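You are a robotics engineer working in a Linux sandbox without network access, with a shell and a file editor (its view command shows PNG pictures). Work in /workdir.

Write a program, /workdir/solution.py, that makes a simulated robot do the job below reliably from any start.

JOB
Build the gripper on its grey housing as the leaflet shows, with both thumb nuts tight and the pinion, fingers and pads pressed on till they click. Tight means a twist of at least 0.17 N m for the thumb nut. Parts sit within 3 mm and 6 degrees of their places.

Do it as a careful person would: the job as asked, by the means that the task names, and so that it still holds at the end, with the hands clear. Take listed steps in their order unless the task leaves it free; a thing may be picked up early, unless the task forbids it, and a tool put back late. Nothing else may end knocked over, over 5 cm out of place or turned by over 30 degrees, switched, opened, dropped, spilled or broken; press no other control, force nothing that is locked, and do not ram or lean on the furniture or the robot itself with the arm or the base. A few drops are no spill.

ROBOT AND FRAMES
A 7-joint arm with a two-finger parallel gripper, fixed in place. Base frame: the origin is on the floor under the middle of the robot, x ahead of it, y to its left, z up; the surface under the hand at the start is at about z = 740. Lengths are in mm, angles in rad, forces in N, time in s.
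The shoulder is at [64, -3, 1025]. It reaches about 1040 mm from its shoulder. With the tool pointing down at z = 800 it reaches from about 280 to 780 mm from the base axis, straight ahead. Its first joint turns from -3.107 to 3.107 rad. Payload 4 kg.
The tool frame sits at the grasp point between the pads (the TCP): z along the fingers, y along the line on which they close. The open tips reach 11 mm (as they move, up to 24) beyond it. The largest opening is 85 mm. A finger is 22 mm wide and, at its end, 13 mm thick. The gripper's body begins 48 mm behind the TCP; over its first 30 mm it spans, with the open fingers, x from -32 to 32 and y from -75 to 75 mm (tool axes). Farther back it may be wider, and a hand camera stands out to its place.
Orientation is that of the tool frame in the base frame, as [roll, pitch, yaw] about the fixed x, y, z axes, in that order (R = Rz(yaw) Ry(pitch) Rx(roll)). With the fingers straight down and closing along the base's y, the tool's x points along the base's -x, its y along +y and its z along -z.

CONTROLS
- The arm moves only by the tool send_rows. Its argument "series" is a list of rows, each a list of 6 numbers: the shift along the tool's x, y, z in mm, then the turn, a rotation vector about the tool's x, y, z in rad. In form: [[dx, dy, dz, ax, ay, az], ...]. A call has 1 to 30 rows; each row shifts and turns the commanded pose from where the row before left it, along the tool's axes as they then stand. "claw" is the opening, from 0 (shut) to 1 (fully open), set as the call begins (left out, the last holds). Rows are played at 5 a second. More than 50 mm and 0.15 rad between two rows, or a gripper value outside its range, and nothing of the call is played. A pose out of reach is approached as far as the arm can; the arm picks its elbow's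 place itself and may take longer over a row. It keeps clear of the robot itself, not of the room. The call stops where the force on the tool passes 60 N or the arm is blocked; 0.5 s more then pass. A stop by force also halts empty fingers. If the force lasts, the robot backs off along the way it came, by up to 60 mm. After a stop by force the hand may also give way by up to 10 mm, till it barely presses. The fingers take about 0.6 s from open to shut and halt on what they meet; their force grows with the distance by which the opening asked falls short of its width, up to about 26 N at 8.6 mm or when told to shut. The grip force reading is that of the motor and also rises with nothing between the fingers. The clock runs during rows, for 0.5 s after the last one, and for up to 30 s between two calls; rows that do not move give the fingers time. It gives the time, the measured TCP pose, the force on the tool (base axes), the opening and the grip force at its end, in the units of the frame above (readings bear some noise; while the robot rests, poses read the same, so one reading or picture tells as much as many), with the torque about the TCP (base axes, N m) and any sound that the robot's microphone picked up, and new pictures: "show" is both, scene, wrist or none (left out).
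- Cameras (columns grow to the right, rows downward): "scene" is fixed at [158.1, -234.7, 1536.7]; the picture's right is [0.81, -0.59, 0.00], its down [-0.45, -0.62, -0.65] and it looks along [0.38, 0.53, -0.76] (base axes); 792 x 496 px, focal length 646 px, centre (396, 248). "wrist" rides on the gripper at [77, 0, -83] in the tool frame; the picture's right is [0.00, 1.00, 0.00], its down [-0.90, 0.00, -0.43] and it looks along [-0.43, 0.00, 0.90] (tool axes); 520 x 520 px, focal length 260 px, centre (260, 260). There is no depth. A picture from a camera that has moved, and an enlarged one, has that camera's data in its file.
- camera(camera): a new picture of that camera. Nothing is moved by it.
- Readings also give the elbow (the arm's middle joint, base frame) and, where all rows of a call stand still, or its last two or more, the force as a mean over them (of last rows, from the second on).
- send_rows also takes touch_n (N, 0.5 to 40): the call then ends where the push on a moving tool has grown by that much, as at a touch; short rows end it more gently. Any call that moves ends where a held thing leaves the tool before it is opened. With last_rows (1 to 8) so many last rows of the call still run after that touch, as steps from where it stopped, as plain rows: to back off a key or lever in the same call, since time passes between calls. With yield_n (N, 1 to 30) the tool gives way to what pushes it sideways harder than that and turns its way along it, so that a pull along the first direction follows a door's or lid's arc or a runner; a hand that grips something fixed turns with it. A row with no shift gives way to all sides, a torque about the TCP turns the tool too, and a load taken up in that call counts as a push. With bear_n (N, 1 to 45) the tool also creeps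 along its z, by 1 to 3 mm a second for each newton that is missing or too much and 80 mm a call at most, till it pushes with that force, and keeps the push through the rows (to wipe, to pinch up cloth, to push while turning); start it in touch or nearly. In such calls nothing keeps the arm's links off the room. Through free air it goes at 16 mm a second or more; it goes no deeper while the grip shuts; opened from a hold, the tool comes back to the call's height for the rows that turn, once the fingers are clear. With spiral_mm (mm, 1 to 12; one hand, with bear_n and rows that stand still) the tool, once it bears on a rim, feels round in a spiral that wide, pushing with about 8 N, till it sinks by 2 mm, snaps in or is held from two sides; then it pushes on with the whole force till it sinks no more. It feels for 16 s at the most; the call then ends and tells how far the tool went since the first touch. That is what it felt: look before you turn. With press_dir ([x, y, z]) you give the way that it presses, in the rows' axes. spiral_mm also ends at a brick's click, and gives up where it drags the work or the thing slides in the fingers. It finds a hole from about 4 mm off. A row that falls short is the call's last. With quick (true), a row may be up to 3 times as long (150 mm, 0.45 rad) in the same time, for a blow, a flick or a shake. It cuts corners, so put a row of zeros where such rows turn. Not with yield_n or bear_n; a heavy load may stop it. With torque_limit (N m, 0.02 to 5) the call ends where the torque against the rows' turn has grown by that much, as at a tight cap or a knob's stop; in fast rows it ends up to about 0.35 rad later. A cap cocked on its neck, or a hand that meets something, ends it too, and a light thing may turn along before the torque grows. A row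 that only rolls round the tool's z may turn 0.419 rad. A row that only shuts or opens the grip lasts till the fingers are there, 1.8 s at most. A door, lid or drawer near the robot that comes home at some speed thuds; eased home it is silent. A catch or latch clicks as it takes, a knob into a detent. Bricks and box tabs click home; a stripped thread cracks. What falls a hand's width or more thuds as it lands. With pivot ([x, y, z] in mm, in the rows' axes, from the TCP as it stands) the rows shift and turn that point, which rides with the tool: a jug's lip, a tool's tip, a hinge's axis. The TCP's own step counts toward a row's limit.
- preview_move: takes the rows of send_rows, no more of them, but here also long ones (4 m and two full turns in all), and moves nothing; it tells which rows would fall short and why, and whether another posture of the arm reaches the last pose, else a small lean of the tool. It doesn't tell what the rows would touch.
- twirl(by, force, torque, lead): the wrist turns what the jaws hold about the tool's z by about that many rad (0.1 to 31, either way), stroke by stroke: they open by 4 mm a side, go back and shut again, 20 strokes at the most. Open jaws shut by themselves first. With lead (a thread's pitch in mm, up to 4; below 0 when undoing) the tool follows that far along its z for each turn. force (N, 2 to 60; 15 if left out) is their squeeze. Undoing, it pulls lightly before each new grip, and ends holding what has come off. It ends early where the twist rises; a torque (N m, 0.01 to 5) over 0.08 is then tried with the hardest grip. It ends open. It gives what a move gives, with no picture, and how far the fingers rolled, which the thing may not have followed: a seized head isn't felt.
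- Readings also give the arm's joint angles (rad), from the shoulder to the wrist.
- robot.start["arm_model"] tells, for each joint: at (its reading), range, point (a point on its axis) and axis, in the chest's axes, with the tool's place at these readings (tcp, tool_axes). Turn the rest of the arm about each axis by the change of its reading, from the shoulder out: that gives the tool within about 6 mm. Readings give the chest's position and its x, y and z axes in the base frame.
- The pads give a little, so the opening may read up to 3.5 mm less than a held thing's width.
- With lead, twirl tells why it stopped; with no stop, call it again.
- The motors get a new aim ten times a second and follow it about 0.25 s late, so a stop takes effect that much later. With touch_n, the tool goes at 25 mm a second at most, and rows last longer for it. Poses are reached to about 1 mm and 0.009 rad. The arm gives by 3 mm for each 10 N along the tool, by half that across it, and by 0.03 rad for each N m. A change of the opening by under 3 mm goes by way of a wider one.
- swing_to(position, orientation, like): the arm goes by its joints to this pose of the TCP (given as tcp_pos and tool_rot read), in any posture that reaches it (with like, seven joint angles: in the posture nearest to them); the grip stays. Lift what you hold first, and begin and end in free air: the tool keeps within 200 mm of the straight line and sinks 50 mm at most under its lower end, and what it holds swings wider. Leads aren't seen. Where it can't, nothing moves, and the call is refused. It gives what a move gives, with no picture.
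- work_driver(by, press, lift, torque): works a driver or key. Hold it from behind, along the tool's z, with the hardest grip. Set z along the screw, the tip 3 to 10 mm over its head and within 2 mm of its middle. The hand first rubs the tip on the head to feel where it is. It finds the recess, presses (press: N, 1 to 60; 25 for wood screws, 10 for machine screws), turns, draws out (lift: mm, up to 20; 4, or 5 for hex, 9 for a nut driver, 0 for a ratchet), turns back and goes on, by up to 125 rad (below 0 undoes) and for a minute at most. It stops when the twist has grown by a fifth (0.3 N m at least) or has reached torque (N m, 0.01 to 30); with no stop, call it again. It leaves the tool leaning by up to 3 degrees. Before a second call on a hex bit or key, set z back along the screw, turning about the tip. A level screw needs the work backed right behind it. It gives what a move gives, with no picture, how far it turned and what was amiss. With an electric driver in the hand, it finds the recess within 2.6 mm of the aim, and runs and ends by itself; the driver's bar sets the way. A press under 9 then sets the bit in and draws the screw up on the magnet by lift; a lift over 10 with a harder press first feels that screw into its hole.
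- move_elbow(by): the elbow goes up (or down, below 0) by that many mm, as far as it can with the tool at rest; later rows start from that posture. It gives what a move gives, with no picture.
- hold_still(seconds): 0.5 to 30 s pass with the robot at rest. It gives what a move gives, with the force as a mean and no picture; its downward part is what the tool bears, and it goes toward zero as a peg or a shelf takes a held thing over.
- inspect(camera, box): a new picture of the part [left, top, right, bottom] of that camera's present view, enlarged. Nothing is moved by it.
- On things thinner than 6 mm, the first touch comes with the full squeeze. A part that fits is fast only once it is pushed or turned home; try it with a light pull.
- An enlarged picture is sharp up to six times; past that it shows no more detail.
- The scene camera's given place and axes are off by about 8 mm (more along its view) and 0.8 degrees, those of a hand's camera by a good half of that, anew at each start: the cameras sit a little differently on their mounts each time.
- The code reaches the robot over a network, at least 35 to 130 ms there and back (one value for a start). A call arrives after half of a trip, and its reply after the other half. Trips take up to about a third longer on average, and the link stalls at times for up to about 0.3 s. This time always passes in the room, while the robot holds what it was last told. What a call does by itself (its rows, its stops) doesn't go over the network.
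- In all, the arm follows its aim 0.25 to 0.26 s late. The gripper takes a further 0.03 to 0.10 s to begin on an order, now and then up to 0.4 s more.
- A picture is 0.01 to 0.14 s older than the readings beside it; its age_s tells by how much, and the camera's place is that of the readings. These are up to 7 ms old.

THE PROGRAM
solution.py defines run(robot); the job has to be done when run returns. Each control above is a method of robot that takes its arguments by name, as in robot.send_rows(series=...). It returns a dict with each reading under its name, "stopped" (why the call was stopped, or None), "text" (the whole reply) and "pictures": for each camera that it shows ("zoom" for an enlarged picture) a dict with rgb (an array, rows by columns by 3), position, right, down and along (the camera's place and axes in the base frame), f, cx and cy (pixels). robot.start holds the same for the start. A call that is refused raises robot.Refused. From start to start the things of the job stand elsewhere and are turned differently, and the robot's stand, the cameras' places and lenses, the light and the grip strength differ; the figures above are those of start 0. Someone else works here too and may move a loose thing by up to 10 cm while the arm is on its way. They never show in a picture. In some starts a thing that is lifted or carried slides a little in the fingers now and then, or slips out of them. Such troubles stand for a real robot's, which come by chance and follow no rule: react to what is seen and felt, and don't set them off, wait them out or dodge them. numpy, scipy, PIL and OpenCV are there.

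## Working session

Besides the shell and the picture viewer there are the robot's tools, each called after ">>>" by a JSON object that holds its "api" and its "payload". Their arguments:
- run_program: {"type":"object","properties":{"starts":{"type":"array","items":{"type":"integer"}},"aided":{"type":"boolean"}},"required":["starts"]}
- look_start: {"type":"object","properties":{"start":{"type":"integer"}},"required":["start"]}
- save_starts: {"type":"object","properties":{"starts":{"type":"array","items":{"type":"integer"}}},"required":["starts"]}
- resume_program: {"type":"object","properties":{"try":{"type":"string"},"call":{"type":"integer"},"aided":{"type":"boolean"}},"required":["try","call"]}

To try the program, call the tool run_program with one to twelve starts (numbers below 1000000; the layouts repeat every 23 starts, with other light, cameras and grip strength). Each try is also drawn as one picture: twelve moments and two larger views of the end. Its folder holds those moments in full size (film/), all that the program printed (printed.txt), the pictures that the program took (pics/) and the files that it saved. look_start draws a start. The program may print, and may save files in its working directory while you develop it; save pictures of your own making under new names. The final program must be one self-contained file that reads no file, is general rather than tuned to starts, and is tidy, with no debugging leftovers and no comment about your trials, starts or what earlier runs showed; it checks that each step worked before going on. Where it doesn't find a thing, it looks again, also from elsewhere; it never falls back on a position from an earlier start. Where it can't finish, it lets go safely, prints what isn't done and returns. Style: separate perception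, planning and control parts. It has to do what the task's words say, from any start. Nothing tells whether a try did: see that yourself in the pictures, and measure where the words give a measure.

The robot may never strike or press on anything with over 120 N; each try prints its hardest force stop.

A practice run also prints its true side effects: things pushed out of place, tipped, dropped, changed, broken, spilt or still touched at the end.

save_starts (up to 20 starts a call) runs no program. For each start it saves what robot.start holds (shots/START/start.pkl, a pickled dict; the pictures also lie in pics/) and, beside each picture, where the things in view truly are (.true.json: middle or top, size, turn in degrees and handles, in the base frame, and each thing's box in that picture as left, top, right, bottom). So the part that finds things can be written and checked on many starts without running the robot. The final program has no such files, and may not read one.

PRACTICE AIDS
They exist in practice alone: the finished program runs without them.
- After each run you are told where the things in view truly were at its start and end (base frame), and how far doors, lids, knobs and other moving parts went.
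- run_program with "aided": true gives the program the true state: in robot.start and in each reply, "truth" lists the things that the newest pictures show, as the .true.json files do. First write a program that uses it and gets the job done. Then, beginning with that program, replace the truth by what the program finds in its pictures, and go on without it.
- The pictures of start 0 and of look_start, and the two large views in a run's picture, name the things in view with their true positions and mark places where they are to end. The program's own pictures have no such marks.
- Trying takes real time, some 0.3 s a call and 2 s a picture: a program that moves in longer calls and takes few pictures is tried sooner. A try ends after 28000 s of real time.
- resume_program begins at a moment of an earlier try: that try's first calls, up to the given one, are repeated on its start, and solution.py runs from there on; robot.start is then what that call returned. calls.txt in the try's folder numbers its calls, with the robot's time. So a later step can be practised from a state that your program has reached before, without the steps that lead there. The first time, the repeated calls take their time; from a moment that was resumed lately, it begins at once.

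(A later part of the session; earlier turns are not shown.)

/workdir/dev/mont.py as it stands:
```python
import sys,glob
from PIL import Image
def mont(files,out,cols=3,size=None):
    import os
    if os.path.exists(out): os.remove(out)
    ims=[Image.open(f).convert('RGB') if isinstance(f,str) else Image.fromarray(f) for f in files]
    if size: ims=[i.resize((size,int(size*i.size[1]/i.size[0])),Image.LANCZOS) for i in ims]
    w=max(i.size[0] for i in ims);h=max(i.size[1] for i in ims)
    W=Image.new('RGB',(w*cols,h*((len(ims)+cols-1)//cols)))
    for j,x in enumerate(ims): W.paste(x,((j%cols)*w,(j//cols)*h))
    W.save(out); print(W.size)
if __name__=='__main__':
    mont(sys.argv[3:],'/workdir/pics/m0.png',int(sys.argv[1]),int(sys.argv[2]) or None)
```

```bash
cd /workdir; cat src/35_scene.py src/38_plan.py
```

```text
# ----------------------------------------------------------------------------
# Perception: what is where
# ----------------------------------------------------------------------------

FIXED = 1e-4
ON_BENCH = (5, 5, FIXED, FIXED, FIXED, 0.2)


def spot_housing(view):
    """The likeliest pose of the housing in a wide view, or None."""
    found = ColourMaps(view).spot(HOUSING, "grey", np.eye(4), np.pi,
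                                  lambda p: 250 < np.hypot(*p[:2]) < 950, 6)
    for score, T in found[:3]:
        fit = fit_pose([view], HOUSING, T, (6, 6, 0, 0, 0, 0.08), ON_BENCH)
        if fit and score > 0.45 and score + fit.share > 0.9:
            return fit.T
    return None


def turned_round(shape, T):
    return turned(T, Z * np.pi, apply(T, shape.middle))


def best_fit(fits):
    return max(filter(None, fits), key=lambda fit: fit.merit, default=None)


def is_good(fit, shown):
    return fit is not None and fit.shown > shown and fit.share + fit.outline_share > 1.15


class Scene:
    """The housing, the parts and the ground. `camera(points)` gives the hand camera's view."""

    def __init__(self, camera):
        self.camera, self.parts = camera, kit()
        self.H = self.terrain = None

    @property
    def bench(self):
        return self.H[2, 3]

    def look_for_housing(self):
        view = self.camera()
        self.H = spot_housing(view)
        if self.H is not None:
            self.terrain = Terrain(self.H)
            self.terrain.add(ColourMaps(view))
        return self.H is not None

    def settle_housing(self, shots, mount):
        """Measure the housing from (view, tool pose) pairs; gives the camera's mount, or None."""
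        mount, fit, shares = calibrate(shots, mount, HOUSING, self.H)
        if len(shares) < 4 or np.median(shares) < 0.45:
            return None
        views = [view for view, _ in shots]
        fits = [Fit(T, [EdgeScan(view, HOUSING, T, 1) for view in views])
                for T in (fit.T, turned_round(HOUSING, fit.T))]
        self.H = best_fit(fits).T
        return mount

    def known(self, *but):
        return [part for part in self.parts if part.T is not None and part not in but]

    def screens(self, parts):
        return [(HOUSING, self.H)] + [(part.shape, part.T) for part in parts if part.sure]

    def close_view(self, part, T, margin):
        """An enlarged view of the part's place, with the other things marked as screens."""
        spokes = part.shape.corners - part.shape.middle
        view = self.camera(apply(T, part.shape.corners + margin * unit(spokes)))
        view.screens += self.screens(self.known(part))
        return view

    def look_round(self, sought=None):
        """Take a wide view, notice which loose parts have moved, and find the missing ones."""
        view = self.camera()
        loose = [part for part in self.parts if not part.placed]
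        maps = ColourMaps(view, self.screens(self.known(*loose)))
        self.terrain.add(maps)
        for part in loose:
            part.sure = part.sure and not self._has_moved(part, maps)
        for part in sorted(loose, key=lambda part: -part.shape.radius):
            if not part.sure:
                self._seek(part, view, part is sought)

    def _has_moved(self, part, maps):
        points = apply(part.T, part.points)
        shown = maps.shows(points) & in_sight(maps.view.eye, points, self.screens(self.known(part)))
        if shown.mean() < 0.75:
            return False
        here, near = (maps.match(part.shape, part.colour, part.T, reach)[0] for reach in (2, 15))
        return here < max(0.3, near - 0.15)

    def _seek(self, part, view, anyhow):
        """Spot a part that stands upright, or that lies anyhow, and confirm it close up."""
        maps = ColourMaps(view, self.screens(self.known(part)))

        def wanted(place):
            near = part.T is None or anyhow or np.hypot(*(place - part.place)[:2]) < 160
            return near and self.terrain.height(place[None])[0] < 60

        rests = part.rests if anyhow else part.rests[:1]
        found = [(score, shifted(T, Z * (self.bench - BENCH_Z))) for i, rest in enumerate(rests)
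                 for score, T in maps.spot(part.shape, part.colour, rest,
                                           2 * np.pi if i else part.period, wanted, 5)]
        found = [T for score, T in sorted(found, key=lambda t: -t[0]) if score > 0.4]
        for _ in range(2):
            if not found:
                return
            places = np.array([apply(T, part.shape.middle) for T in found])
            together = np.linalg.norm(places - places[0], axis=1) < max(20, part.shape.radius / 2)
            fit = self._tell_pose(part, list(itertools.compress(found, together))[:8])
            if is_good(fit, 0.6):
                part.T, part.sure = fit.T, True
                return
            found = list(itertools.compress(found, ~together))

    def _tell_pose(self, part, guesses):
        """The best fit among the guesses and their reverses, which a silhouette can't tell."""
        view = self.close_view(part, guesses[0], 14)
        guesses = guesses + [turned_round(part.shape, T) for T in guesses
                             if part.turns == 1 or tilt_of(T) > 0.1]
        return best_fit(self._fit_on_bench(part, view, T, 7) for T in guesses)

    def _fit_on_bench(self, part, view, T, reach):
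        spin = min(reach / part.shape.radius, part.period / 2 if tilt_of(T) < 0.1 else np.inf)
        return fit_pose([view], part.shape, T, (reach, reach, 0, 0, 0, spin), ON_BENCH)

    def confirm(self, part):
        """Measure a loose part again from close by."""
        fit = self._fit_on_bench(part, self.close_view(part, part.T, 10), part.T, 4)
        part.sure = is_good(fit, 0.3)
        if part.sure:
            part.T = fit.T
        return part.sure

    def in_hand(self, part, G, tool):
        """The part's pose in the tool frame, where it may have slid from G; None if not seen."""
        T, axes = tool @ G, tool[:3, :3]
        view = self.close_view(part, T, 12)
        steady = fit_pose([view], part.shape, T, (0, 0, 1.2, 0, 0, 0),
                          (0.3, 0.3, 1, 0.004, 0.004, 0.004), axes)
        slid = fit_pose([view], part.shape, T, (6, 0, 8, 0, 8 / part.shape.radius, 0),
                        (2, 0.3, 4, 0.004, 0.1, 0.004), axes, pivot=apply(tool, 16 * Z))
        if steady and slid and slid.share > steady.share + 0.12:
            steady = slid
        return inverse(tool) @ steady.T if steady and steady.share > 0.4 else None

    def on_seat(self, part, views):
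        """Measure a part on the assembly from several close views."""
        spin = min(part.period / 2, 2 / part.shape.radius) if part.turns < 3 else part.period / 2
        fit = fit_pose(views, part.shape, part.T, (5, 2, 2, 0, 0, spin),
                       (3, 3, 2, 0.006, 0.006, 0.1), self.H[:3, :3])
        part.sure = fit is not None and fit.share > 0.42
        if part.sure:
            part.T = fit.T
        return part.sure

    def error(self, part):
        """The motion, in the housing's frame, that leads from a part's seat to where it is."""
        motions = [inverse(self.H) @ T @ inverse(part.seat) for T in part.alike(part.T)]
        return max(motions, key=np.trace)

    def run_off(self, part):
        """The motion by which the gears have taken a part too far from its place, or None."""
        error = self.error(part)
        if part.name == "pinion":
            motion, excess = flat_pose(0, 0, 0, yaw_of(error)), abs(yaw_of(error)) / 0.05
        else:
            slide = (apply(error, part.seat[:3, 3]) - part.seat[:3, 3]) * X
            motion, excess = pose(slide), np.linalg.norm(slide) / 1.9
        return self.H @ motion @ inverse(self.H) if part.base and excess > 1 else None

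    def is_seated(self, part):
        error, middle = self.error(part), apply(part.seat, part.shape.middle)
        shift = apply(error, middle) - middle
        angle = tilt_of(error) if part.turns > 2 else np.linalg.norm(turn_vector(error))
        return np.linalg.norm(shift) < 2.6 and shift[2] < 1.8 and angle < 0.08


# ----------------------------------------------------------------------------
# Planning
# ----------------------------------------------------------------------------

class Trouble(Exception):
    """A step went wrong in a way that a fresh look and another try may mend."""


# A part and its pose in the tool frame.
Load = namedtuple("Load", "part G")
# How to take a part: its pose in the tool frame, its width there, the opening to come with,
# and how far the hand starts back from it.
Grasp = namedtuple("Grasp", "G width opening approach cost")
# A view to wish for: the hand's yaw and its lean (about the outward and the sideways axis), both
# as seen from the base, and the distance and direction (tool axes) from the camera to the thing.
Outlook = namedtuple("Outlook", "yaw distance ray lean", defaults=[(-0.2, 0, 1), (0, 0)])

RELEASE_SLACK = 8.0
TWIRL_START = 1.3


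class Kinematics:
    """The arm's posture with the elbow straight up, from the link lengths of its model."""

    def __init__(self, start):
        model = start["arm_model"]
        points = np.array(model["point"]) + start["chest position"]
        tcp = np.array(model["tcp"]) + start["chest position"]
        self.shoulder = np.r_[points[0, :2], points[1, 2]]
        self.upper, self.fore, self.hand = (np.linalg.norm(a - b) for a, b in (
            (points[3], points[1]), (points[5], points[3]), (tcp, points[5])))
        self.limits = np.array(model["range"])[:, 1]

    def outward(self, point):
        return unit((point - self.shoulder) * LEVEL)

    def wrist(self, T):
        return T[:3, 3] - self.hand * T[:3, 2]

    def posture(self, T):
        w = self.wrist(T) - self.shoulder
        bend = np.clip((w @ w - self.upper ** 2 - self.fore ** 2) / (2 * self.upper * self.fore),
                       -1, 1)
        q1, q4 = np.arctan2(w[1], w[0]), np.arccos(bend)
        q2 = np.arctan2(np.hypot(w[0], w[1]), w[2]) \
            - np.arctan2(self.fore * np.sin(q4), self.upper + self.fore * bend)
        m = (turn(Z * q1) @ turn(Y * (q2 + q4))).T @ T[:3, :3] * (-1, -1, 1)
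        return np.array([q1, q2, 0, q4, -np.arctan2(m[1, 2], m[0, 2]),
                         np.arccos(np.clip(m[2, 2], -1, 1)), -np.arctan2(m[2, 1], -m[2, 0])])

    def reaches(self, T):
        """Whether the posture keeps well off the joints' limits and the wrist's singularity."""
        q = self.posture(T)
        return 0.35 < q[3] < self.limits[3] - 0.08 and abs(q[4]) < 1.6 \
            and 0.2 < q[5] < self.limits[5] - 0.08 and abs(q[6]) < self.limits[6] - 0.2

    def elbow(self, q):
        return self.shoulder + self.upper * (turn(Z * q[0]) @ turn(Y * q[1]))[:, 2]

    def tool(self, q):
        fore = turn(Z * q[0]) @ turn(Y * (q[1] + q[3]))
        R = fore @ turn(-Z * q[4]) @ turn(Y * q[5]) @ turn(Z * (np.pi - q[6]))
        return pose(self.elbow(q) + self.fore * fore[:, 2] + self.hand * R[:, 2], R)

    def forearm(self, T):
        """Points round the wrist and the forearm."""
        axis = np.linspace(self.wrist(T), self.elbow(self.posture(T)), 5)
        ball = 62 * unit(np.array(list(itertools.product((-1, 0, 1), repeat=3)), float))
        return (axis[:, None] + ball).reshape(-1, 3)

    def drawn_in(self, T):
        """The pose, moved towards or away from the base as far as the arm's length demands."""
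        w = self.wrist(T) - self.shoulder
        limits = [self.upper ** 2 + self.fore ** 2 + 2 * self.upper * self.fore * np.cos(q4)
                  - w[2] ** 2 for q4 in (self.limits[3] - 0.07, 0.34)]
        radius = np.hypot(w[0], w[1])
        change = np.clip(radius, *np.sqrt(np.maximum(limits, 0))) - radius
        return shifted(T, change * unit(w * LEVEL))

    def between(self, a, b):
        """Tool poses on the way of the joints from pose a to pose b."""
        qa, qb = self.posture(a), self.posture(b)
        count = int(max(np.linalg.norm((b - a)[:3, 3]) / 20, np.abs(qb - qa).max() / 0.1)) + 2
        return [self.tool(q) for q in np.linspace(qa, qb, count)]


class Planner:
    """Chooses views, grasps, places and routes that keep clear of all that is known."""

    def __init__(self, kinematics, scene):
        self.kinematics, self.scene = kinematics, scene

    # Clearance

    def lowest(self, tool, opening, load=None):
        """How far the hand, with its load, is above the bench."""
        z = apply(tool, hand_model(round(opening))[0].corners)[:, 2].min()
        if load:
            z = min(z, apply(tool @ load.G, load.part.shape.corners)[:, 2].min())
        return z - self.scene.bench

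    def gap(self, points, but, limit):
        """The least distance from the points to the ground's hills and the known things."""
        scene = self.scene
        hills = scene.terrain.height(points)
        least = np.min((points[:, 2] - scene.bench - hills)[hills > 0] / 2, initial=limit)
        things = [(HOUSING, scene.H)] + [(part.shape, part.T) for part in scene.known(*but)]
        return min(least, *(shape.gap(T, points, limit) for shape, T in things))

    def room(self, tool, opening, load=None, but=None, limit=25.0):
        """The least gap between the arm's end, with its load, and everything but the bench."""
        hand, points = hand_model(round(opening))
        points = [apply(tool, points), self.kinematics.forearm(tool)]
        if load:
            points.append(apply(tool @ load.G, load.part.points))
            but = load.part
        others = [apply(part.T, part.points) for part in self.scene.known(but)]
        return min(self.gap(np.vstack(points), [but], limit),
                   hand.gap(tool, np.vstack(others), limit) if others else limit)

    def is_clear(self, tool, opening, load=None):
        """Whether a pose is one to travel through: high enough for things that were moved."""
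        return self.lowest(tool, opening, load) > (55 if load else 105) \
            and self.room(tool, opening, load) > 18

    # Routes and views

    def above(self, T, opening, load=None, least=0.0):
        """The poses that climb from T to a clear one, no lower than `least`."""
        climb = [T]
        while climb[-1][2, 3] < least or not self.is_clear(climb[-1], opening, load):
            if len(climb) > 40:
                raise Trouble("there is no clear way")
            climb.append(self.kinematics.drawn_in(shifted(climb[-1], 12 * Z)))
        return climb

    def crossing(self, a, b, opening, load):
        """Poses from one clear pose to another, which rise over whatever lies between."""
        way = self.kinematics.between(a, b)
        places = np.linspace(a[:3, 3], b[:3, 3], len(way))
        way = [self.kinematics.drawn_in(pose(p, T[:3, :3])) for p, T in zip(places, way)]
        heights = np.array([self.above(T, opening, load)[-1][2, 3] for T in way])
        steps = np.abs(np.subtract.outer(*[np.arange(len(way))] * 2))
        heights = (heights - 20 * np.maximum(steps - 1, 0)).max(1)
        return [self.above(T, opening, load, z - 1)[-1] for T, z in zip(way, heights)] + [b]

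    def may_swing(self, a, b, opening):
        return all(self.lowest(T, opening) > 95 and self.room(T, opening) > 15
                   for T in self.kinematics.between(a, b))

    def upright(self, point, yaw):
        """The tool pointing down at a point; at a yaw of pi the camera is on the far side."""
        outward = self.kinematics.outward(point)
        return turn(Z * (np.arctan2(outward[1], outward[0]) + yaw)) @ DOWN

    def overhead(self, point):
        """A pose that looks down on a point from above the reach of anything on the bench."""
        place = point * LEVEL + Z * (BENCH_Z + 345)
        return self.kinematics.drawn_in(pose(place, self.upright(point, np.pi)))

    def outlook(self, point, wish, mount, opening):
        """A clear tool pose from which the camera sees a point much as wished, or None."""
        outward, heading = self.kinematics.outward(point), self.upright(point, wish.yaw)
        leans, factors = (0, 0.12, -0.12, 0.25, -0.25, 0.4, 0.55, 0.7), (1, 1.15, 1.3, 1.5, 1.8)
        for lean, factor in sorted(itertools.product(leans, factors), key=lambda t: abs(t[0]) + t[1]):
            R = turn(wish.lean[0] * outward + (wish.lean[1] - lean) * np.cross(Z, outward)) @ heading
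            sight = factor * wish.distance * unit(np.array(wish.ray, float))
            T = pose(point - R @ (mount[:3, 3] + sight), R)
            if self.kinematics.reaches(T) and self.is_clear(T, opening):
                return T
        return None

    # Grasps

    def seat(self, part):
        """Where the part has to go, given where the part under it really is."""
        shift = np.zeros(3)
        if part.base:
            shift = (apply(self.scene.error(part.base), part.mate) - part.mate) * part.follows
        return self.scene.H @ shifted(part.seat, shift)

    def holds(self, part, T, tilts):
        """(cost, tool pose, width) for the reachable ways to hold a part at T, cheapest first."""
        found = []
        for grip, sign, tilt in itertools.product(part.grips, (1, -1), tilts):
            y = sign * T[:3, :3] @ grip.axis
            if abs(y[2]) > 0.3:
                continue
            z = turn(y * tilt) @ (-T[:3, 2] if tilt_of(T) < 0.3 else unit(y * y[2] - Z))
            tool = pose(apply(T, grip.centre) - z * (tip_reach(grip.width) - grip.depth),
                        np.array([np.cross(y, z), y, z]).T)
            lift = max(0.0, 1.6 - self.lowest(tool, grip.width))
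            tool = shifted(tool, Z * lift)
            if lift < 9 and self.kinematics.reaches(tool):
                cost = grip.cost + 2 * abs(tilt) + 5 * abs(y[2]) + 0.2 * lift
                found.append((cost + self.strain(tool), tool, grip.width))
        return sorted(found, key=lambda t: t[0])

    def strain(self, tool, best=0.0):
        """A cost for a wrist that is rolled far from the best angle."""
        roll = abs(self.kinematics.posture(tool)[6] - best)
        return 0.06 * roll ** 2 + 2 * max(0.0, roll - 2.4)

    def grasp(self, part, T, cost, tool, width):
        """The Grasp for a hold, if the hand can come to it and lift the part; else None."""
        G = inverse(tool) @ T
        top = apply(T, part.shape.corners)[:, 2].max() - self.scene.bench
        approach = np.clip((top + 8 - self.lowest(tool, width)) / -tool[2, 2], 22, 60)
        way = [tool @ pose(-Z * back) for back in np.linspace(0, approach, 4)]
        if not all(map(self.kinematics.reaches, (way[-1], shifted(tool, 25 * Z)))) \
                or self.own_gap(part, G, width) < -1.5:
            return None
        for slack in (14, 9, 6):
            opening = width + slack
            if self.lowest(tool, opening) < 0.8 or self.own_gap(part, G, opening) < 1.5:
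                continue
            room = min(self.room(pose_, opening, but=part, limit=12) for pose_ in way)
            if room > 2.5:
                return Grasp(G, width, opening, approach,
                             cost + (14 - slack) / 6 + max(0.0, 10 - room) / 3)
        return None

    @staticmethod
    def own_gap(part, G, opening):
        hand, points = hand_model(round(opening))
        return min(part.shape.gap(G, points, 5), hand.gap(inverse(G), part.points, 5))

    def can_leave(self, part, tool, width, margin):
        """Whether the hand can come down to a pose, open there and draw back."""
        poses = [tool, tool @ pose(-25 * Z), shifted(tool, 35 * Z)]
        opening = width + RELEASE_SLACK
        return all(map(self.kinematics.reaches, poses)) and self.lowest(tool, opening) > 1.0 \
            and all(self.room(T, opening, but=part, limit=margin) >= margin for T in poses)

    def fitting(self, part, T):
        """The best (grasp, seat) by which an upright part goes straight to its seat, or None."""
        if tilt_of(T) > 0.3:
            return None
        best, seats = (np.inf, None), part.alike(self.seat(part))
        roll, weight = (TWIRL_START, 10) if part.fastening == "screw" else (0.0, 1)
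        for cost, tool, width in self.holds(part, T, [0.0]):
            grasp = cost < best[0] and self.grasp(part, T, cost, tool, width)
            if not grasp:
                continue
            ends = [(weight * self.strain(seat @ inverse(grasp.G), roll), seat) for seat in seats]
            for strain, seat in sorted(ends, key=lambda t: t[0])[:4]:
                if grasp.cost + strain < best[0] \
                        and self.can_leave(part, seat @ inverse(grasp.G), width, 1.5):
                    best = grasp.cost + strain, (grasp, seat)
        return best[1]

    def twirling(self, nut):
        """The tool pose round a nut that is started on its stud."""
        stud, grip = self.seat(nut)[:3, 3], nut.grips[0]
        height = nut.T[2, 3] + grip.centre[2] - grip.depth + tip_reach(grip.width)
        return pose(stud * LEVEL + height * Z, self.upright(stud, np.pi + TWIRL_START))

    # Moving a part to where, and turning it to how, it can be taken

    def free_spots(self, part):
        """A few roomy places on the bench, in easy reach."""
        scene, shoulder = self.scene, self.kinematics.shoulder * LEVEL + Z * self.scene.bench
        ahead = self.kinematics.outward(scene.H[:3, 3])
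        patch = ring(0, 0, 0, 30, 10)[:, :3]
        spots = []
        for radius, angle in itertools.product(range(340, 660, 25), np.arange(-0.9, 0.91, 0.05)):
            spot = shoulder + radius * turn(Z * angle) @ ahead
            if scene.terrain.is_bare(spot + patch).mean() > 0.85 \
                    and not scene.terrain.height(spot + 3 * patch).any():
                room = self.gap(spot + 10 * Z[None], [part], 130)
                away = np.linalg.norm(spot - part.place)
                spots.append((room - 0.12 * away - 0.15 * abs(radius - 490), spot))
        chosen = []
        for _, spot in sorted(spots, key=lambda t: -t[0]):
            if len(chosen) < 5 and all(np.linalg.norm(spot - other) > 70 for other in chosen):
                chosen.append(spot)
        return chosen

    def stands_free(self, part, T):
        points = apply(T, part.points)
        return self.gap(points, [part], 15) >= 15 and self.scene.terrain.is_bare(points).mean() > 0.8

    def shifting(self, part, T, spots, lookahead):
        """A (grasp, pose on the bench) that brings a part nearer to being fitted, or None."""
        def turns_left(P):
            return round(tilt_of(P) / (np.pi / 2))

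        holds = self.holds(part, T, np.radians([0, 12, -12, 24, -24, 34, -34, 45, -45, 56, -56]))
        grasps = functools.cache(lambda i: self.grasp(part, T, *holds[i]))
        rests = sorted((rest for rest in part.rests if turns_left(rest) <= turns_left(T)),
                       key=turns_left)
        for rest, spot in itertools.product(rests, spots):
            gain = turns_left(rest) < turns_left(T)
            if not (gain or lookahead):
                continue
            ends = [flat_pose(*spot, yaw) @ rest for yaw in np.arange(0, 2 * np.pi, np.pi / 8)]
            is_free = functools.cache(lambda k: self.stands_free(part, ends[k]))
            helps = functools.cache(lambda k: gain or bool(
                self.shifting(part, ends[k], spots[:2], False) if turns_left(rest)
                else self.fitting(part, ends[k])))
            for i, (_, tool, width) in enumerate(holds):
                tools = [end @ inverse(T) @ tool for end in ends]
                if tools[0][2, 2] > -0.5 or self.lowest(tools[0], width) < 1.0:
                    continue
                for k in sorted(range(len(ends)), key=lambda k: self.strain(tools[k])):
                    if self.kinematics.reaches(tools[k]) and grasps(i) and is_free(k) \
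                            and self.can_leave(part, tools[k], width, 8) and helps(k):
                        return grasps(i), ends[k]
        return None

    def resting_place(self, load, width):
        """Somewhere to put down a part as it is held, or None."""
        part = load.part
        for spot, rest, yaw in itertools.product(self.free_spots(part), part.rests,
                                                 np.arange(0, 2 * np.pi, np.pi / 6)):
            T = flat_pose(*spot, yaw) @ rest
            if self.can_leave(part, T @ inverse(load.G), width, 8) and self.stands_free(part, T):
                return T
        return None
```

```bash
cd /workdir; cat src/40_arm.py src/50_job.py; cat dev/spy.py
```

```text
# ----------------------------------------------------------------------------
# Control: the arm
# ----------------------------------------------------------------------------

STILL = [0.0] * 6
GIVE = np.array([0.15, 0.15, 0.3])


class Dropped(Trouble):
    """The held part has left the fingers."""


class Arm:
    """Moves and readings. `T` is the measured tool pose and `aim` the commanded one."""

    def __init__(self, robot):
        self.robot, self.kinematics = robot, Kinematics(robot.start)
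        self.sounds = []
        self._read(robot.start)
        self.aim = self.T
        picture = robot.start["pictures"]["wrist"]
        self.mount = inverse(self.T) @ stated_camera(picture)
        self.lens = View(picture, self.T @ self.mount)

    def _read(self, reply):
        self.T = pose(reply["tcp_pos"], Rotation.from_euler("xyz", reply["tool_rot"]).as_matrix())
        self.opening, self.joints = reply["opening"], np.array(reply["joint angles"])
        self.force = np.array(reply.get("mean force", reply["force"]))
        self.torque = np.array(reply["ft_torque"])
        self.sounds += re.findall(r"\w+", " ".join(re.findall(r"heard: (.*)", reply["text"])))

    def _call(self, control, end, **arguments):
        """Make a call that leaves the commanded pose at `end` if it is known; why it stopped."""
        try:
            reply = getattr(self.robot, control)(**arguments)
        except self.robot.Refused as refusal:
            raise Trouble(f"{control} was refused: {refusal}") from None
        self._read(reply)
        stopped = reply["stopped"]
        if end is None or stopped:
            end = self.T @ pose(-GIVE * (self.T[:3, :3].T @ self.force))
        self.aim = end
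        if stopped and "left the tool" in stopped:
            raise Dropped("the part slipped out of the fingers")
        return stopped

    def send(self, rows, end=None, **options):
        return self._call("send_rows", end, series=np.round(rows, 5).tolist(), **options)

    def follow(self, poses, speed=200.0, rate=0.7, rest=0, **options):
        """Go straight through the poses, in mm/s and rad/s at most, then rest some rows."""
        way = [self.aim]
        for goal in poses:
            start = way[-1]
            shift, spin = (goal - start)[:3, 3], turn_vector(inverse(start) @ goal)
            count = int(5 * max(np.linalg.norm(shift) / speed, np.linalg.norm(spin) / rate)) + 1
            way += [shifted(start, shift * share) @ pose(R=turn(spin * share))
                    for share in np.arange(1, count + 1) / count]
        way += [way[-1]] * rest
        for first in range(0, len(way) - 1, 30):
            leg = way[first:first + 31]
            steps = [inverse(a) @ b for a, b in zip(leg, leg[1:])]
            stopped = self.send([np.r_[T[:3, 3], turn_vector(T)] for T in steps],
                                None if "bear_n" in options else leg[-1], **options)
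            if stopped:
                return stopped
        return None

    def glide(self, poses, speed=200.0, **options):
        """Follow poses through what should be free air."""
        stopped = self.follow(poses, speed, **options)
        if stopped or np.linalg.norm((self.T - self.aim)[:3, 3]) > 10:
            self.aim = self.T
            raise Trouble(f"a move did not get through ({stopped or 'it fell short'})")

    def swing(self, T):
        """Go to a pose by the joints, which lands more exactly than rows do."""
        like = self.kinematics.posture(T)
        angles = Rotation.from_matrix(T[:3, :3]).as_euler("xyz")
        stopped = self._call("swing_to", T, position=T[:3, 3].tolist(),
                             orientation=angles.tolist(), like=like.tolist())
        if stopped:
            raise Trouble(f"a move did not get through ({stopped})")

    def grip(self, opening):
        self.send([STILL], self.aim, claw=float(np.clip(opening / FULL_OPENING, 0, 1)))

    def twirl(self, **arguments):
        return self._call("twirl", None, **arguments)

    def rest(self):
        self._call("hold_still", self.aim, seconds=0.5)

    def picture(self, points=None):
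        """A picture of the hand camera: all of its view, or enlarged round the points."""
        camera = self.T @ self.mount
        if points is None:
            picture = self.robot.camera(camera="wrist")["pictures"]["wrist"]
        else:
            pixels = self.lens.project(points, camera)
            low, high, size = pixels.min(0), pixels.max(0), self.lens.size.min()
            side = int(np.clip((high - low).max(), size / 6, size))
            corner = np.clip(np.rint((low + high - side) / 2), 0, self.lens.size - side)
            window = [int(v) for v in (*corner, *(corner + side))]
            picture = self.robot.inspect(camera="wrist", box=window)["pictures"]["zoom"]
        return View(picture, camera, [(hand_model(round(self.opening))[0], self.T)])


# ----------------------------------------------------------------------------
# Control: the job
# ----------------------------------------------------------------------------

CALIBRATION_VIEWS = [
    Outlook(3.14, 250, (0, -0.55, 1)), Outlook(1.9, 220, lean=(0.4, 0)),
    Outlook(1.5, 250, (0, 0.55, 1)), Outlook(0.6, 220, Z, (0, -0.4)),
    Outlook(3.14, 250, (0, 0.55, 1)), Outlook(4.4, 220, lean=(-0.4, 0)),
    Outlook(4.8, 250, (0, -0.55, 1))]
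OPPOSITE_VIEWS = [Outlook(np.pi + k * 1.57, 190, (-0.42, 0, 1)) for k in (1, -1)]
SURVEY_PLACES = [(0, 0), (270, 0), (-270, 0), (-200, 130), (200, 130), (200, -130), (-200, -130),
                 (-450, 0), (450, 0)]
TRIES_PER_PART = 12
TIGHT_TORQUE = 0.2


class GiveUp(Exception):
    """The job can't be finished."""


class Assembler:
    """Fits the parts one by one, looking afresh after every step and every mishap."""

    def __init__(self, robot):
        self.robot, self.arm = robot, Arm(robot)
        self.scene = Scene(self.arm.picture)
        self.planner = Planner(self.arm.kinematics, self.scene)
        self.load = self.just_seen = None

    def build(self):
        self.find_housing()
        self.survey()
        for part in self.scene.parts:
            for _ in range(TRIES_PER_PART):
                if not part.placed:
                    self.attempt(self.fetch, part)
                if part.placed:
                    self.attempt(self.finish, part)
                if part.done:
                    break
            else:
                raise GiveUp(f"the {part.name} could not be fitted")

    def attempt(self, step, *arguments):
        """Do a step; after a mishap, get the hand empty and clear for the next one."""
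        for _ in range(4):
            try:
                return step(*arguments)
            except Trouble as trouble:
                print(f"Trouble: {trouble}.")
                if isinstance(trouble, Dropped):
                    self.lose_load()
                step, arguments = self.clear_hand, ()
        raise GiveUp("the hand could not be got clear")

    def fetch(self, part):
        """Put a part on its mate, or else move it to where or how it can be taken for that."""
        if part.base and part.base is not self.just_seen:
            self.true_up(part.base)
        self.locate(part)
        plan = self.planner.fitting(part, part.T)
        if plan:
            self.pick(part, plan[0])
            self.put_on(part, plan[1])
            return
        plan = self.planner.shifting(part, part.T, self.planner.free_spots(part), lookahead=True)
        if not plan:
            part.sure = False
            raise Trouble(f"there is no way to take the {part.name}")
        self.pick(part, plan[0])
        self.set_down(plan[1])

    def finish(self, part):
        if part.fastening == "screw":
            self.tighten(part)
        part.placed = part.done = self.true_up(part) and self.scene.is_seated(part)
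        if not part.done:
            raise Trouble(f"the {part.name} does not sit right")

    # Moving about

    def travel(self, goal):
        """Go up, across and down to a pose near the bench or the assembly."""
        arm, planner, opening = self.arm, self.planner, self.arm.opening
        climb = planner.above(arm.aim, opening, self.load)
        descent = planner.above(goal, opening, self.load)[::-1]
        way = climb[3::3] + climb[-1:]
        if self.load or not planner.may_swing(climb[-1], descent[0], opening):
            way += planner.crossing(climb[-1], descent[0], opening, self.load)
        if len(way) > 1 or len(climb) > 1:
            arm.glide(way, 160 if self.load else 240)
        arm.swing(descent[0])
        if len(descent) > 1:
            arm.glide(descent[3::3] + [goal], touch_n=8)

    def look_from(self, point, wish):
        goal = self.planner.outlook(point, wish, self.arm.mount, self.arm.opening)
        if goal is not None:
            self.travel(goal)
        return goal is not None

    def clear_hand(self):
        """Put down whatever is held, and rise clear."""
        if self.load:
            self.arm.glide([shifted(self.arm.aim, 20 * Z)])
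            place = self.planner.resting_place(self.load, self.arm.opening)
            if place is None:
                raise Trouble("there is nowhere to put the part down")
            self.set_down(place)
        self.arm.glide(self.planner.above(self.arm.aim, self.arm.opening)[::-3][::-1])

    # Looking

    def find_housing(self):
        """Find the housing, and calibrate the hand camera on it."""
        arm, scene = self.arm, self.scene
        picture = self.robot.start["pictures"]["scene"]
        guess = spot_housing(View(picture, stated_camera(picture)))
        places = [550 * turn(Z * angle) @ X for angle in (0, 0.6, -0.6, 1.2, -1.2)]
        arm.grip(20)
        for place in places if guess is None else [guess[:3, 3]] + places:
            arm.swing(self.planner.overhead(place))
            if not scene.look_for_housing():
                continue
            shots = []
            for wish in CALIBRATION_VIEWS:
                if self.look_from(apply(scene.H, CHANNEL_Z * Z), wish):
                    shots.append((arm.picture(apply(scene.H, 1.1 * HOUSING.corners)), arm.T))
            mount = scene.settle_housing(shots, arm.mount)
            if mount is not None:
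                arm.mount = mount
                return
            arm.glide([self.planner.overhead(arm.T[:3, 3])])
        raise GiveUp("the housing was not found")

    def survey(self):
        """Look over the bench till every part is found."""
        for i, place in enumerate(SURVEY_PLACES):
            if i >= 3 and all(part.sure for part in self.scene.parts):
                return
            self.attempt(self.look_over, apply(self.scene.H, (*place, 0)), Outlook(np.pi, 400))

    def look_over(self, point, wish, sought=None):
        if self.look_from(point, wish):
            self.scene.look_round(sought)

    def locate(self, part):
        """Look for a loose part where it was last, then round there, then all over the bench."""
        looks = [(apply(self.scene.H, (*place, 0)), Outlook(np.pi + yaw, 400))
                 for yaw in (0, 1.2) for place in SURVEY_PLACES]
        if part.T is not None:
            last = part.place * LEVEL + Z * self.scene.bench
            looks = [(last, Outlook(np.pi + yaw, distance))
                     for yaw, distance in ((0, 290), (1.5, 380), (-1.5, 380))] + looks
        for point, wish in looks:
            self.look_over(point, wish, None if part.sure else part)
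            if part.sure:
                return
        raise GiveUp(f"the {part.name} was not found")

    def examine(self, part):
        """Measure a part on the assembly from two sides; whether it was seen there."""
        top = apply(part.T, part.shape.middle * LEVEL + (part.shape.high[2] - 8) * Z)
        wishes = OPPOSITE_VIEWS[::1 if self.arm.joints[6] > 0 else -1]
        views = [self.scene.close_view(part, part.T, 6)
                 for wish in wishes if self.look_from(top, wish)]
        self.just_seen = part
        return self.scene.on_seat(part, views)

    def check_load(self):
        """See how the held part sits in the fingers now."""
        part, G = self.load
        if self.arm.opening < 2:
            raise Dropped(f"the {part.name} is no longer in the fingers")
        seen = self.scene.in_hand(part, G, self.arm.T)
        if seen is not None:
            self.load = Load(part, seen)

    def lose_load(self):
        if self.load:
            part, G = self.load
            part.T = shifted(self.arm.T @ G, Z * (self.scene.bench - (self.arm.T @ G)[2, 3]))
            part.sure, self.load = False, None

    # Taking and putting down

    def take(self, part, grasp):
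        arm, planned = self.arm, part.T
        back = pose(-grasp.approach * Z)
        arm.grip(grasp.opening)
        self.travel(part.T @ inverse(grasp.G) @ back)
        if not self.scene.confirm(part) or np.linalg.norm((part.T - planned)[:3, 3]) > 5:
            raise Trouble(f"the {part.name} is not where it was seen")
        tool = part.T @ inverse(grasp.G)
        arm.swing(tool @ back)
        if arm.follow([tool], 25, rest=1, touch_n=5) and (inverse(tool) @ arm.T)[2, 3] < -2.5:
            part.sure = False
            arm.glide([tool @ back])
            raise Trouble(f"the fingers met something on the way to the {part.name}")
        G = shifted(grasp.G, (inverse(arm.T) @ part.T - grasp.G)[:3, 3] * (X + Z))
        arm.grip(0)
        if not grasp.width - 4 < arm.opening < grasp.width + 2:
            part.sure = False
            arm.grip(grasp.opening)
            arm.glide([tool @ back])
            raise Trouble(f"the fingers did not close on the {part.name} as planned")
        self.load = Load(part, G)

    def pick(self, part, grasp):
        self.take(part, grasp)
        self.arm.glide([shifted(self.arm.aim, 25 * Z)], 80)

    def set_down(self, T):
        part = self.load.part
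        self.travel(shifted(T, 15 * Z) @ inverse(self.load.G))
        self.check_load()
        self.arm.follow([shifted(T, -4 * Z) @ inverse(self.load.G)], 12, touch_n=3)
        self.release()
        part.T, part.sure = T, False

    def release(self):
        """Ease the push, open the fingers and draw back."""
        arm, (part, G) = self.arm, self.load
        if arm.force[2] > 3:
            arm.follow([shifted(arm.aim, Z * 0.4 * (arm.force[2] - 2))], rest=1)
        part.T, self.load = arm.T @ G, None
        arm.grip(arm.opening + RELEASE_SLACK)
        arm.glide([arm.aim @ pose(-25 * Z)], 80)

    # Fitting

    def height_over(self, seat):
        return (self.arm.T @ self.load.G - seat)[2, 3]

    def put_on(self, part, seat):
        for offset in ((0, 0), (0, 0), (0, 1), (0, -1), (1.2, 0), (-1.2, 0)):
            if self.insert(part, seat @ pose((*offset, 0))):
                part.placed = True
                self.release()
                return
            rise = part.entry + 6 - self.height_over(seat)
            self.arm.glide([shifted(self.arm.T, max(rise, 3) * Z)], 30)
        raise Trouble(f"the {part.name} did not go on")

    def insert(self, part, seat):
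        """Lower the held part on to its mate; whether it went home, or a nut took the thread."""
        arm, self.just_seen = self.arm, None
        self.travel(shifted(seat, (part.entry + 10) * Z) @ inverse(self.load.G))
        self.check_load()
        tool = seat @ inverse(self.load.G)
        if not self.planner.can_leave(part, tool, arm.opening, 0.5):
            raise Trouble(f"the {part.name} has slid too far in the fingers")
        arm.swing(shifted(tool, (part.entry + 3) * Z))
        arm.sounds.clear()
        arm.follow([shifted(tool, -3 * Z)], 12, touch_n=3)
        if part.fastening == "screw":
            return self.start_thread(seat)
        if self.height_over(seat) > 2 and "snap" not in arm.sounds:
            arm.follow([shifted(tool, -3 * Z)], 10, touch_n=4)
        if self.height_over(seat) > 3 and part.shape.radius < 50:
            arm.send([STILL] * 5, bear_n=10, spiral_mm=3)
        if part.fastening is None:
            return self.height_over(seat) < 2
        for force in (8, 14, 22):
            if "snap" not in arm.sounds and self.height_over(seat) < 4:
                arm.send([STILL] * 8, bear_n=force)
        return "snap" in arm.sounds

    def start_thread(self, seat):
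        """Turn the held nut under a light push; whether it then holds against a light pull."""
        arm, stud = self.arm, seat[:3, 3]
        arm.follow([turned(arm.aim, -Z * 3.0, stud)], bear_n=4)
        arm.follow([shifted(arm.T, 2.5 * Z)], 10, rest=3)
        holds = arm.force[2] < -1.5
        if holds:
            arm.follow([shifted(arm.aim, -2 * Z)], 10, rest=1)
        return holds

    def tighten(self, nut):
        """Run a started nut down its thread, and turn it on till the wrist reads enough twist."""
        arm, seat, tool = self.arm, self.planner.seat(nut), self.planner.twirling(nut)
        stud, opening = seat[:3, 3], nut.grips[0].width + 12
        arm.grip(opening)
        self.travel(shifted(tool, 15 * Z))
        arm.swing(shifted(tool, 15 * Z))
        arm.glide([tool], touch_n=6)
        travel = max(0.0, (nut.T - seat)[2, 3])
        for _ in range(int(travel / 2) + 1):
            if arm.twirl(by=31, force=15, torque=0.25, lead=THREAD_PITCH):
                break
        nut.T, tight = seat, False
        for _ in range(4):
            arm.glide([turned(arm.aim, Z * (0.9 if arm.joints[6] < 0 else 0), stud)])
            arm.grip(0)
            arm.follow([turned(arm.aim, -Z * 0.85, stud)], rate=0.15, torque_limit=0.32)
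            arm.rest()
            tight = arm.torque[2] > TIGHT_TORQUE
            arm.grip(opening)
            if tight:
                break
        arm.glide([shifted(arm.aim, 25 * Z)])
        if not tight:
            nut.placed = self.examine(nut)
            raise Trouble(f"the {nut.name} did not get tight")

    def true_up(self, part):
        """Measure a placed part, and bring it back if the gears have run off; whether it's seen."""
        for _ in range(3):
            if not self.examine(part):
                return False
            motion = self.scene.run_off(part)
            plan = motion is not None and self.planner.fitting(part, part.T)
            if not plan:
                break
            self.take(part, plan[0])
            self.arm.follow([inverse(motion) @ self.arm.aim], 5, rate=0.1, rest=2, touch_n=12)
            self.release()
        return True


def run(robot):
    assembler = Assembler(robot)
    try:
        assembler.build()
    except (GiveUp, Trouble) as reason:
        print(f"Stopped: {reason}.")
    missing = [part.name for part in assembler.scene.parts if not part.done]
    print("Not done: " + ", ".join(missing) if missing else "The gripper is built.")


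# ---- development logging ----
import pickle, time, traceback, gzip
def P6(T): return np.round(T[:3,3],2).tolist(),np.round(turn_vector(T),3).tolist()
class Spy:
    def __init__(s,r): s.r=r; s.start=r.start; s.Refused=r.Refused; s.n=0; s.t=0
    def __getattr__(s,k):
        f=getattr(s.r,k)
        def g(**a):
            try: d=f(**a)
            except s.r.Refused as e:
                s.n+=1; print('  REFUSED',k,e,{x:y for x,y in a.items() if x!='series'}); raise
            s.n+=1
            if k in('send_rows','swing_to','twirl','hold_still'):
                known=('time_s','tcp_pos','tool_rot','force','ft_torque','opening','finger_force','joint angles','elbow','chest','mean force','joints allow','force stops','stops so far')
                extra=[l[:75].replace('the force on the tool changed by as much as was asked','TOUCH') for l in d['text'].split('\n') if not l.startswith(known)]
                o=' '.join(f'{x}={y:.3g}' for x,y in a.items() if x not in('series','like','position','orientation'))
                q=d['joint angles']
                print(f"    #{s.n} {k[:5]}{len(a.get('series',[])) or ''} {o or ''} t={d['time_s']:.0f} p={d['tcp_pos']} F={d.get('mean force',d['force'])} M={d['ft_torque'][2]} o={d['opening']} j3={q[2]:.2f} j7={q[6]:.2f}",*extra)
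                s.t=d['time_s']
            return d
        return g
def draw(v,shape,T,gain=1.3,im=None):
    e=EdgeScan(v,shape,T,1)
    if im is None: im=np.clip(v.rgb*gain,0,255).astype(np.uint8).copy()
    o,w=e.match(np.zeros(len(e.points)),.3)
    for p,a,b in zip(e.pixels,o,w): cv2.circle(im,tuple(np.rint(p*16).astype(int).tolist()),14,(255,255,0) if b>0.3 and abs(a)<max(.9,.35*e.scale) else (255,0,255),-1,cv2.LINE_AA,4)
    return im
_n=[0]; _fits=[]; _A=[None]
def show(name,im):
    _n[0]+=1; name=f'd{_n[0]:03d}_{name}'.replace(' ','_'); cv2.imwrite(name+'.jpg',im[...,::-1]); return name
def FS(f): return 'None' if f is None else f'{f.share:.2f}/{f.outline_share:.2f}/{f.shown:.2f}'
_fit_pose=fit_pose
def fit_pose(views,shape,T,*a,**k):
    f=_fit_pose(views,shape,T,*a,**k); _fits.append((views,shape,T,f)); return f
def hook(cls,name,after=None,before=None):
    f=getattr(cls,name)
    @functools.wraps(f)
    def g(self,*a,**k):
        if before: before(self,*a)
        n=len(_fits); t=time.process_time(); r=f(self,*a,**k)
        if after: after(self,r,_fits[n:],time.process_time()-t,*a)
        return r
    setattr(cls,name,g)
def pic(tag,part,fits,T=None):
    fits=[x for x in fits if x[3]]
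    if not fits: return ''
    vs,sh,T0,f=max(fits,key=lambda x:x[3].merit)
    return show(tag+'_'+part.name[:11],np.hstack([draw(v,sh,f.T if T is None else T) for v in vs]))
hook(Scene,'_tell_pose',lambda s,r,fits,t,part,g:print(f'  tell {part.name} {FS(r)} n={len(fits)} {t:.1f}s',r and (np.round(apply(r.T,part.shape.middle),1).tolist(),round(np.degrees(yaw_of(r.T))),round(np.degrees(tilt_of(r.T)))),[round(x[3].merit) for x in fits if x[3]],pic('tell',part,fits)))
hook(Scene,'confirm',lambda s,r,fits,t,part:print(f'  confirm {part.name} {FS(fits[0][3])}',fits[0][3] and P6(inverse(fits[0][2])@fits[0][3].T),pic('confirm',part,fits)))
hook(Scene,'in_hand',lambda s,r,fits,t,part,G,tool:print(f'  inhand {part.name}',[(FS(x[3]),x[3] and np.round((inverse(tool)@x[3].T-G)[:3,3],2).tolist(),x[3] and np.round(turn_vector(inverse(tool)@x[3].T@inverse(G)),3).tolist()) for x in fits],pic('hand',part,fits,None if r is None else tool@r)))
hook(Scene,'on_seat',lambda s,r,fits,t,part,views:print(f'  onseat {part.name} {FS(fits[0][3])} views={len(views)} off',np.round(apply(s.error(part),apply(part.seat,part.shape.middle))-apply(part.seat,part.shape.middle),2).tolist(),np.round(np.degrees(turn_vector(s.error(part))),1).tolist(),pic('seat',part,fits)))
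hook(Scene,'look_round',lambda s,r,fits,t,*a:print(f'  looked {t:.1f}s unsure:',[p.name for p in s.parts if not p.sure]))
hook(Scene,'settle_housing',lambda s,r,fits,t,shots,m:print(f'  housing {t:.1f}s',P6(s.H),r is not None and P6(inverse(m)@r),[round(float(Fit(s.H,[EdgeScan(v,HOUSING,s.H,1)]).share),2) for v,_ in shots]))
hook(Planner,'fitting',lambda s,r,fits,t,part,T:T is part.T and print(f'  fitting {t:.1f}s',r and (r[0].width,r[0].opening,round(r[0].approach),round(float(r[0].cost),2))))
hook(Planner,'shifting',lambda s,r,fits,t,part,T,*a:T is part.T and print(f'  shifting {t:.1f}s',r and (r[0].width,r[0].opening,round(float(r[0].cost),2),'tilt',round(180-np.degrees(tilt_of(T@inverse(r[0].G)))),round(180-np.degrees(tilt_of(r[1]@inverse(r[0].G)))),P6(r[1]))))
def _state(s):
    return dict(H=s.scene.H,mount=s.arm.mount,terrain=(s.scene.terrain.frame,np.packbits(s.scene.terrain.bare),s.scene.terrain.heights.astype(np.uint16)),parts=[(p.T,p.sure,p.placed,p.done) for p in s.scene.parts],aim=s.arm.aim,model=s.robot.start['arm_model'],lens={k:v for k,v in s.robot.start['pictures']['wrist'].items() if k!='rgb'})
def _adv(s,part):
    print(f'== {part.name} (call {s.robot.n}, t={s.robot.t:.0f}, cpu {time.process_time():.0f})'); pickle.dump(_state(s),gzip.open(f'state{s.robot.n:04d}.pkl.gz','wb'))
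hook(Assembler,'fetch',before=_adv)
hook(Assembler,'finish',before=_adv)
hook(Assembler,'insert',lambda s,r,fits,t,part,seat:print('  insert',r,P6(inverse(seat)@s.arm.T@s.load.G),s.arm.sounds))
hook(Assembler,'survey',lambda s,*a:show('terrain',np.dstack([s.scene.terrain.heights*.85,s.scene.terrain.bare*200,0*s.scene.terrain.bare]).astype(np.uint8)))
_views=[]
def _keep(s,v,fits,t,*a):
    _views.append(dict(call=s.robot.n,camera=v.camera,tool=s.T,opening=s.opening,f=v.f,cx=v.centre[0]+.5,cy=v.centre[1]+.5)); pickle.dump(_views,open('views.pkl','wb'))
hook(Arm,'picture',_keep)
_run=run
def run(robot):
    try: _run(Spy(robot))
    except Exception: print(traceback.format_exc())
    print('cpu',time.process_time())
```

```bash
cd /workdir; cat dev/lib.py dev/log.sh dev/tplan.py; ls runs; ls runs/*019* | head -30
```

```text
import glob,json,pickle,sys,time,gzip
for f in sorted(glob.glob('/workdir/src/*.py')): exec(compile(open(f).read(),f,'exec'))
_s=open('/workdir/dev/spy.py').read(); exec(_s[:_s.index('_n=[0]')])
def FS(f): return 'None' if f is None else f'{f.share:.2f}/{f.outline_share:.2f}/{f.shown:.2f}'
sys.path.insert(0,'/workdir/dev')
from mont import mont
def load(i):
    d=pickle.load(open(f'/workdir/shots/{i}/start.pkl','rb'))
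    t={}
    for c in('scene','wrist'):
        for x in json.load(open(f'/workdir/shots/{i}/pics/000_{c}.true.json'))['things']:
            t.setdefault((x['name'],*x['centre']),x)[c]=x.get('box')
    return d,list(t.values())
from PIL import Image
def runviews(R,mount=None):
    out=[]; m0=None
    for j in sorted(glob.glob(f'/workdir/runs/{R}*/pics/*.json')):
        if 'true' in j: continue
        p=json.load(open(j)); p['rgb']=np.array(Image.open(j[:-4]+'png').convert('RGB')); v=View(p,stated_camera(p)); v.name=j.split('/')[-1]; out.append(v)
    return out

def rundir(R): return sorted(glob.glob(f'/workdir/runs/{R}*'))[-1]+'/'
def myviews(R):
    """call number -> View with the calibrated camera"""
    D=rundir(R); recs=pickle.load(open(D+'views.pkl','rb')); files=sorted((f for f in glob.glob(D+'pics/*.png') if not f.split('/')[-1].startswith('000')),key=lambda f:int(f.split('/')[-1].split('_')[0]))
    out={}
    for r,f in zip(recs,files[len(files)-len(recs):]):
        r['rgb']=np.array(Image.open(f).convert('RGB')); v=View(r,r['camera'],[(hand_model(round(r['opening']))[0],r['tool'])]); v.tool=r['tool']; v.file=f; out[r['call']]=v
    return out
def mystate(R,n):
    st=pickle.load(gzip.open(rundir(R)+f'state{n:04d}.pkl.gz')); sc=Scene(None); sc.H=st['H']; sc.terrain=Terrain(st['terrain'][0])
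    sc.terrain.bare=np.unpackbits(st['terrain'][1])[:361*361].reshape(361,361); sc.terrain.heights=st['terrain'][2].astype(float)
    for p,x in zip(sc.parts,st['parts']): p.T,p.sure,p.placed,p.done=x
    return sc,Planner(Kinematics({'arm_model':st['model'],'chest position':st.get('chest',[0,0,1024.6])}),sc),st
#!/bin/bash
# log.sh RUN [all] : compact log
R=$(ls -d /workdir/runs/$1* | tail -1)
if [ "$2" = all ]; then cut -c1-210 $R/printed.txt; else grep -vE "^    #.*(swing|claw=|send_[0-9]+  t=|touch_n=8|touch_n=5 ).*j7=[-0-9.]+$" $R/printed.txt | grep -vE "looked .*\[\]" | cut -c1-200; fi
from lib import *
Hs=pickle.load(open('/workdir/dev/H.pkl','rb'))
names={'servo':'servo','pinion':'pinion','rack':'toothed rack','cover':'slotted cover','nut':'thumb nut','finger':'gripper finger','sensor':'sensor pad','rubber':'rubber pad'}
def tname(p): return [v for k,v in names.items() if k in p.name][0]
def world(i):
    d,t=load(i); sc=Scene(None); sc.H=Hs[i]; sc.terrain=Terrain(sc.H)
    for c in('scene','wrist'):
        p=d['pictures'][c]; sc.terrain.add(ColourMaps(View(p,stated_camera(p))))
    for part in sc.parts:
        c=[x for x in t if x['name']==tname(part) and not x.get('used')]
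        if not c: print('missing',part.name); continue
        c[0]['used']=1; x=c[0]
        part.T=flat_pose(*x['centre'][:2],740,np.radians(x['yaw']))@pose(-part.shape.middle*LEVEL); part.sure=True
    return sc,Planner(Kinematics(d),sc),d
if __name__=='__main__':
  for i in map(int,sys.argv[1:]):
    sc,pl,d=world(i); out=[]; t0=time.time()
    for part in sc.parts:
        if part.T is not None:
            f=pl.fitting(part,part.T); s=''
            if not f:
                t1=time.time(); g=pl.shifting(part,part.T,pl.free_spots(part),True)
                s=f'[SHIFT r={np.linalg.norm((part.place-pl.kinematics.shoulder)[:2]):.0f} {g and round(180-np.degrees(tilt_of(part.T@inverse(g[0].G))))} {time.time()-t1:.1f}s]'
                if g: f=pl.fitting(part,g[1])
            out.append(f'{part.name[:6]}{s} '+(f'{f[0].width:.0f}/{f[0].cost:.1f}' if f else 'NONE'))
        part.T=sc.H@part.seat; part.placed=part.sure=True
    print(i,f'{time.time()-t0:.0f}s',' | '.join(out),flush=True)
003_start0
004_start0
005_start0
006_start0
007_start0
008_start0
009_start0
010_start17
011_start17
012_start17
013_start17
014_start17
015_start17
016_start17
017_start17
018_start2
019_start2
019_start3
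runs/019_start2:
calls.txt
d001_tell_cover.jpg
d002_tell_blue_rack.jpg
d003_tell_red_rack.jpg
d004_tell_blue_finger.jpg
d005_tell_servo.jpg
d006_tell_sensor_pad.jpg
d007_tell_rubber_pad.jpg
d008_tell_pinion.jpg
d009_tell_thumb_nut_a.jpg
d010_tell_thumb_nut_a.jpg
d011_tell_thumb_nut_a.jpg
d012_tell_red_finger.jpg
d013_tell_red_finger.jpg
d014_terrain.jpg
d015_confirm_servo.jpg
d016_hand_servo.jpg
d017_seat_servo.jpg
d018_confirm_pinion.jpg
d019_hand_pinion.jpg
d020_seat_pinion.jpg
d021_confirm_blue_rack.jpg
d022_hand_blue_rack.jpg
d023_seat_blue_rack.jpg
d024_seat_pinion.jpg
d025_confirm_red_rack.jpg
d026_hand_red_rack.jpg
d027_seat_red_rack.jpg
d028_confirm_cover.jpg
```

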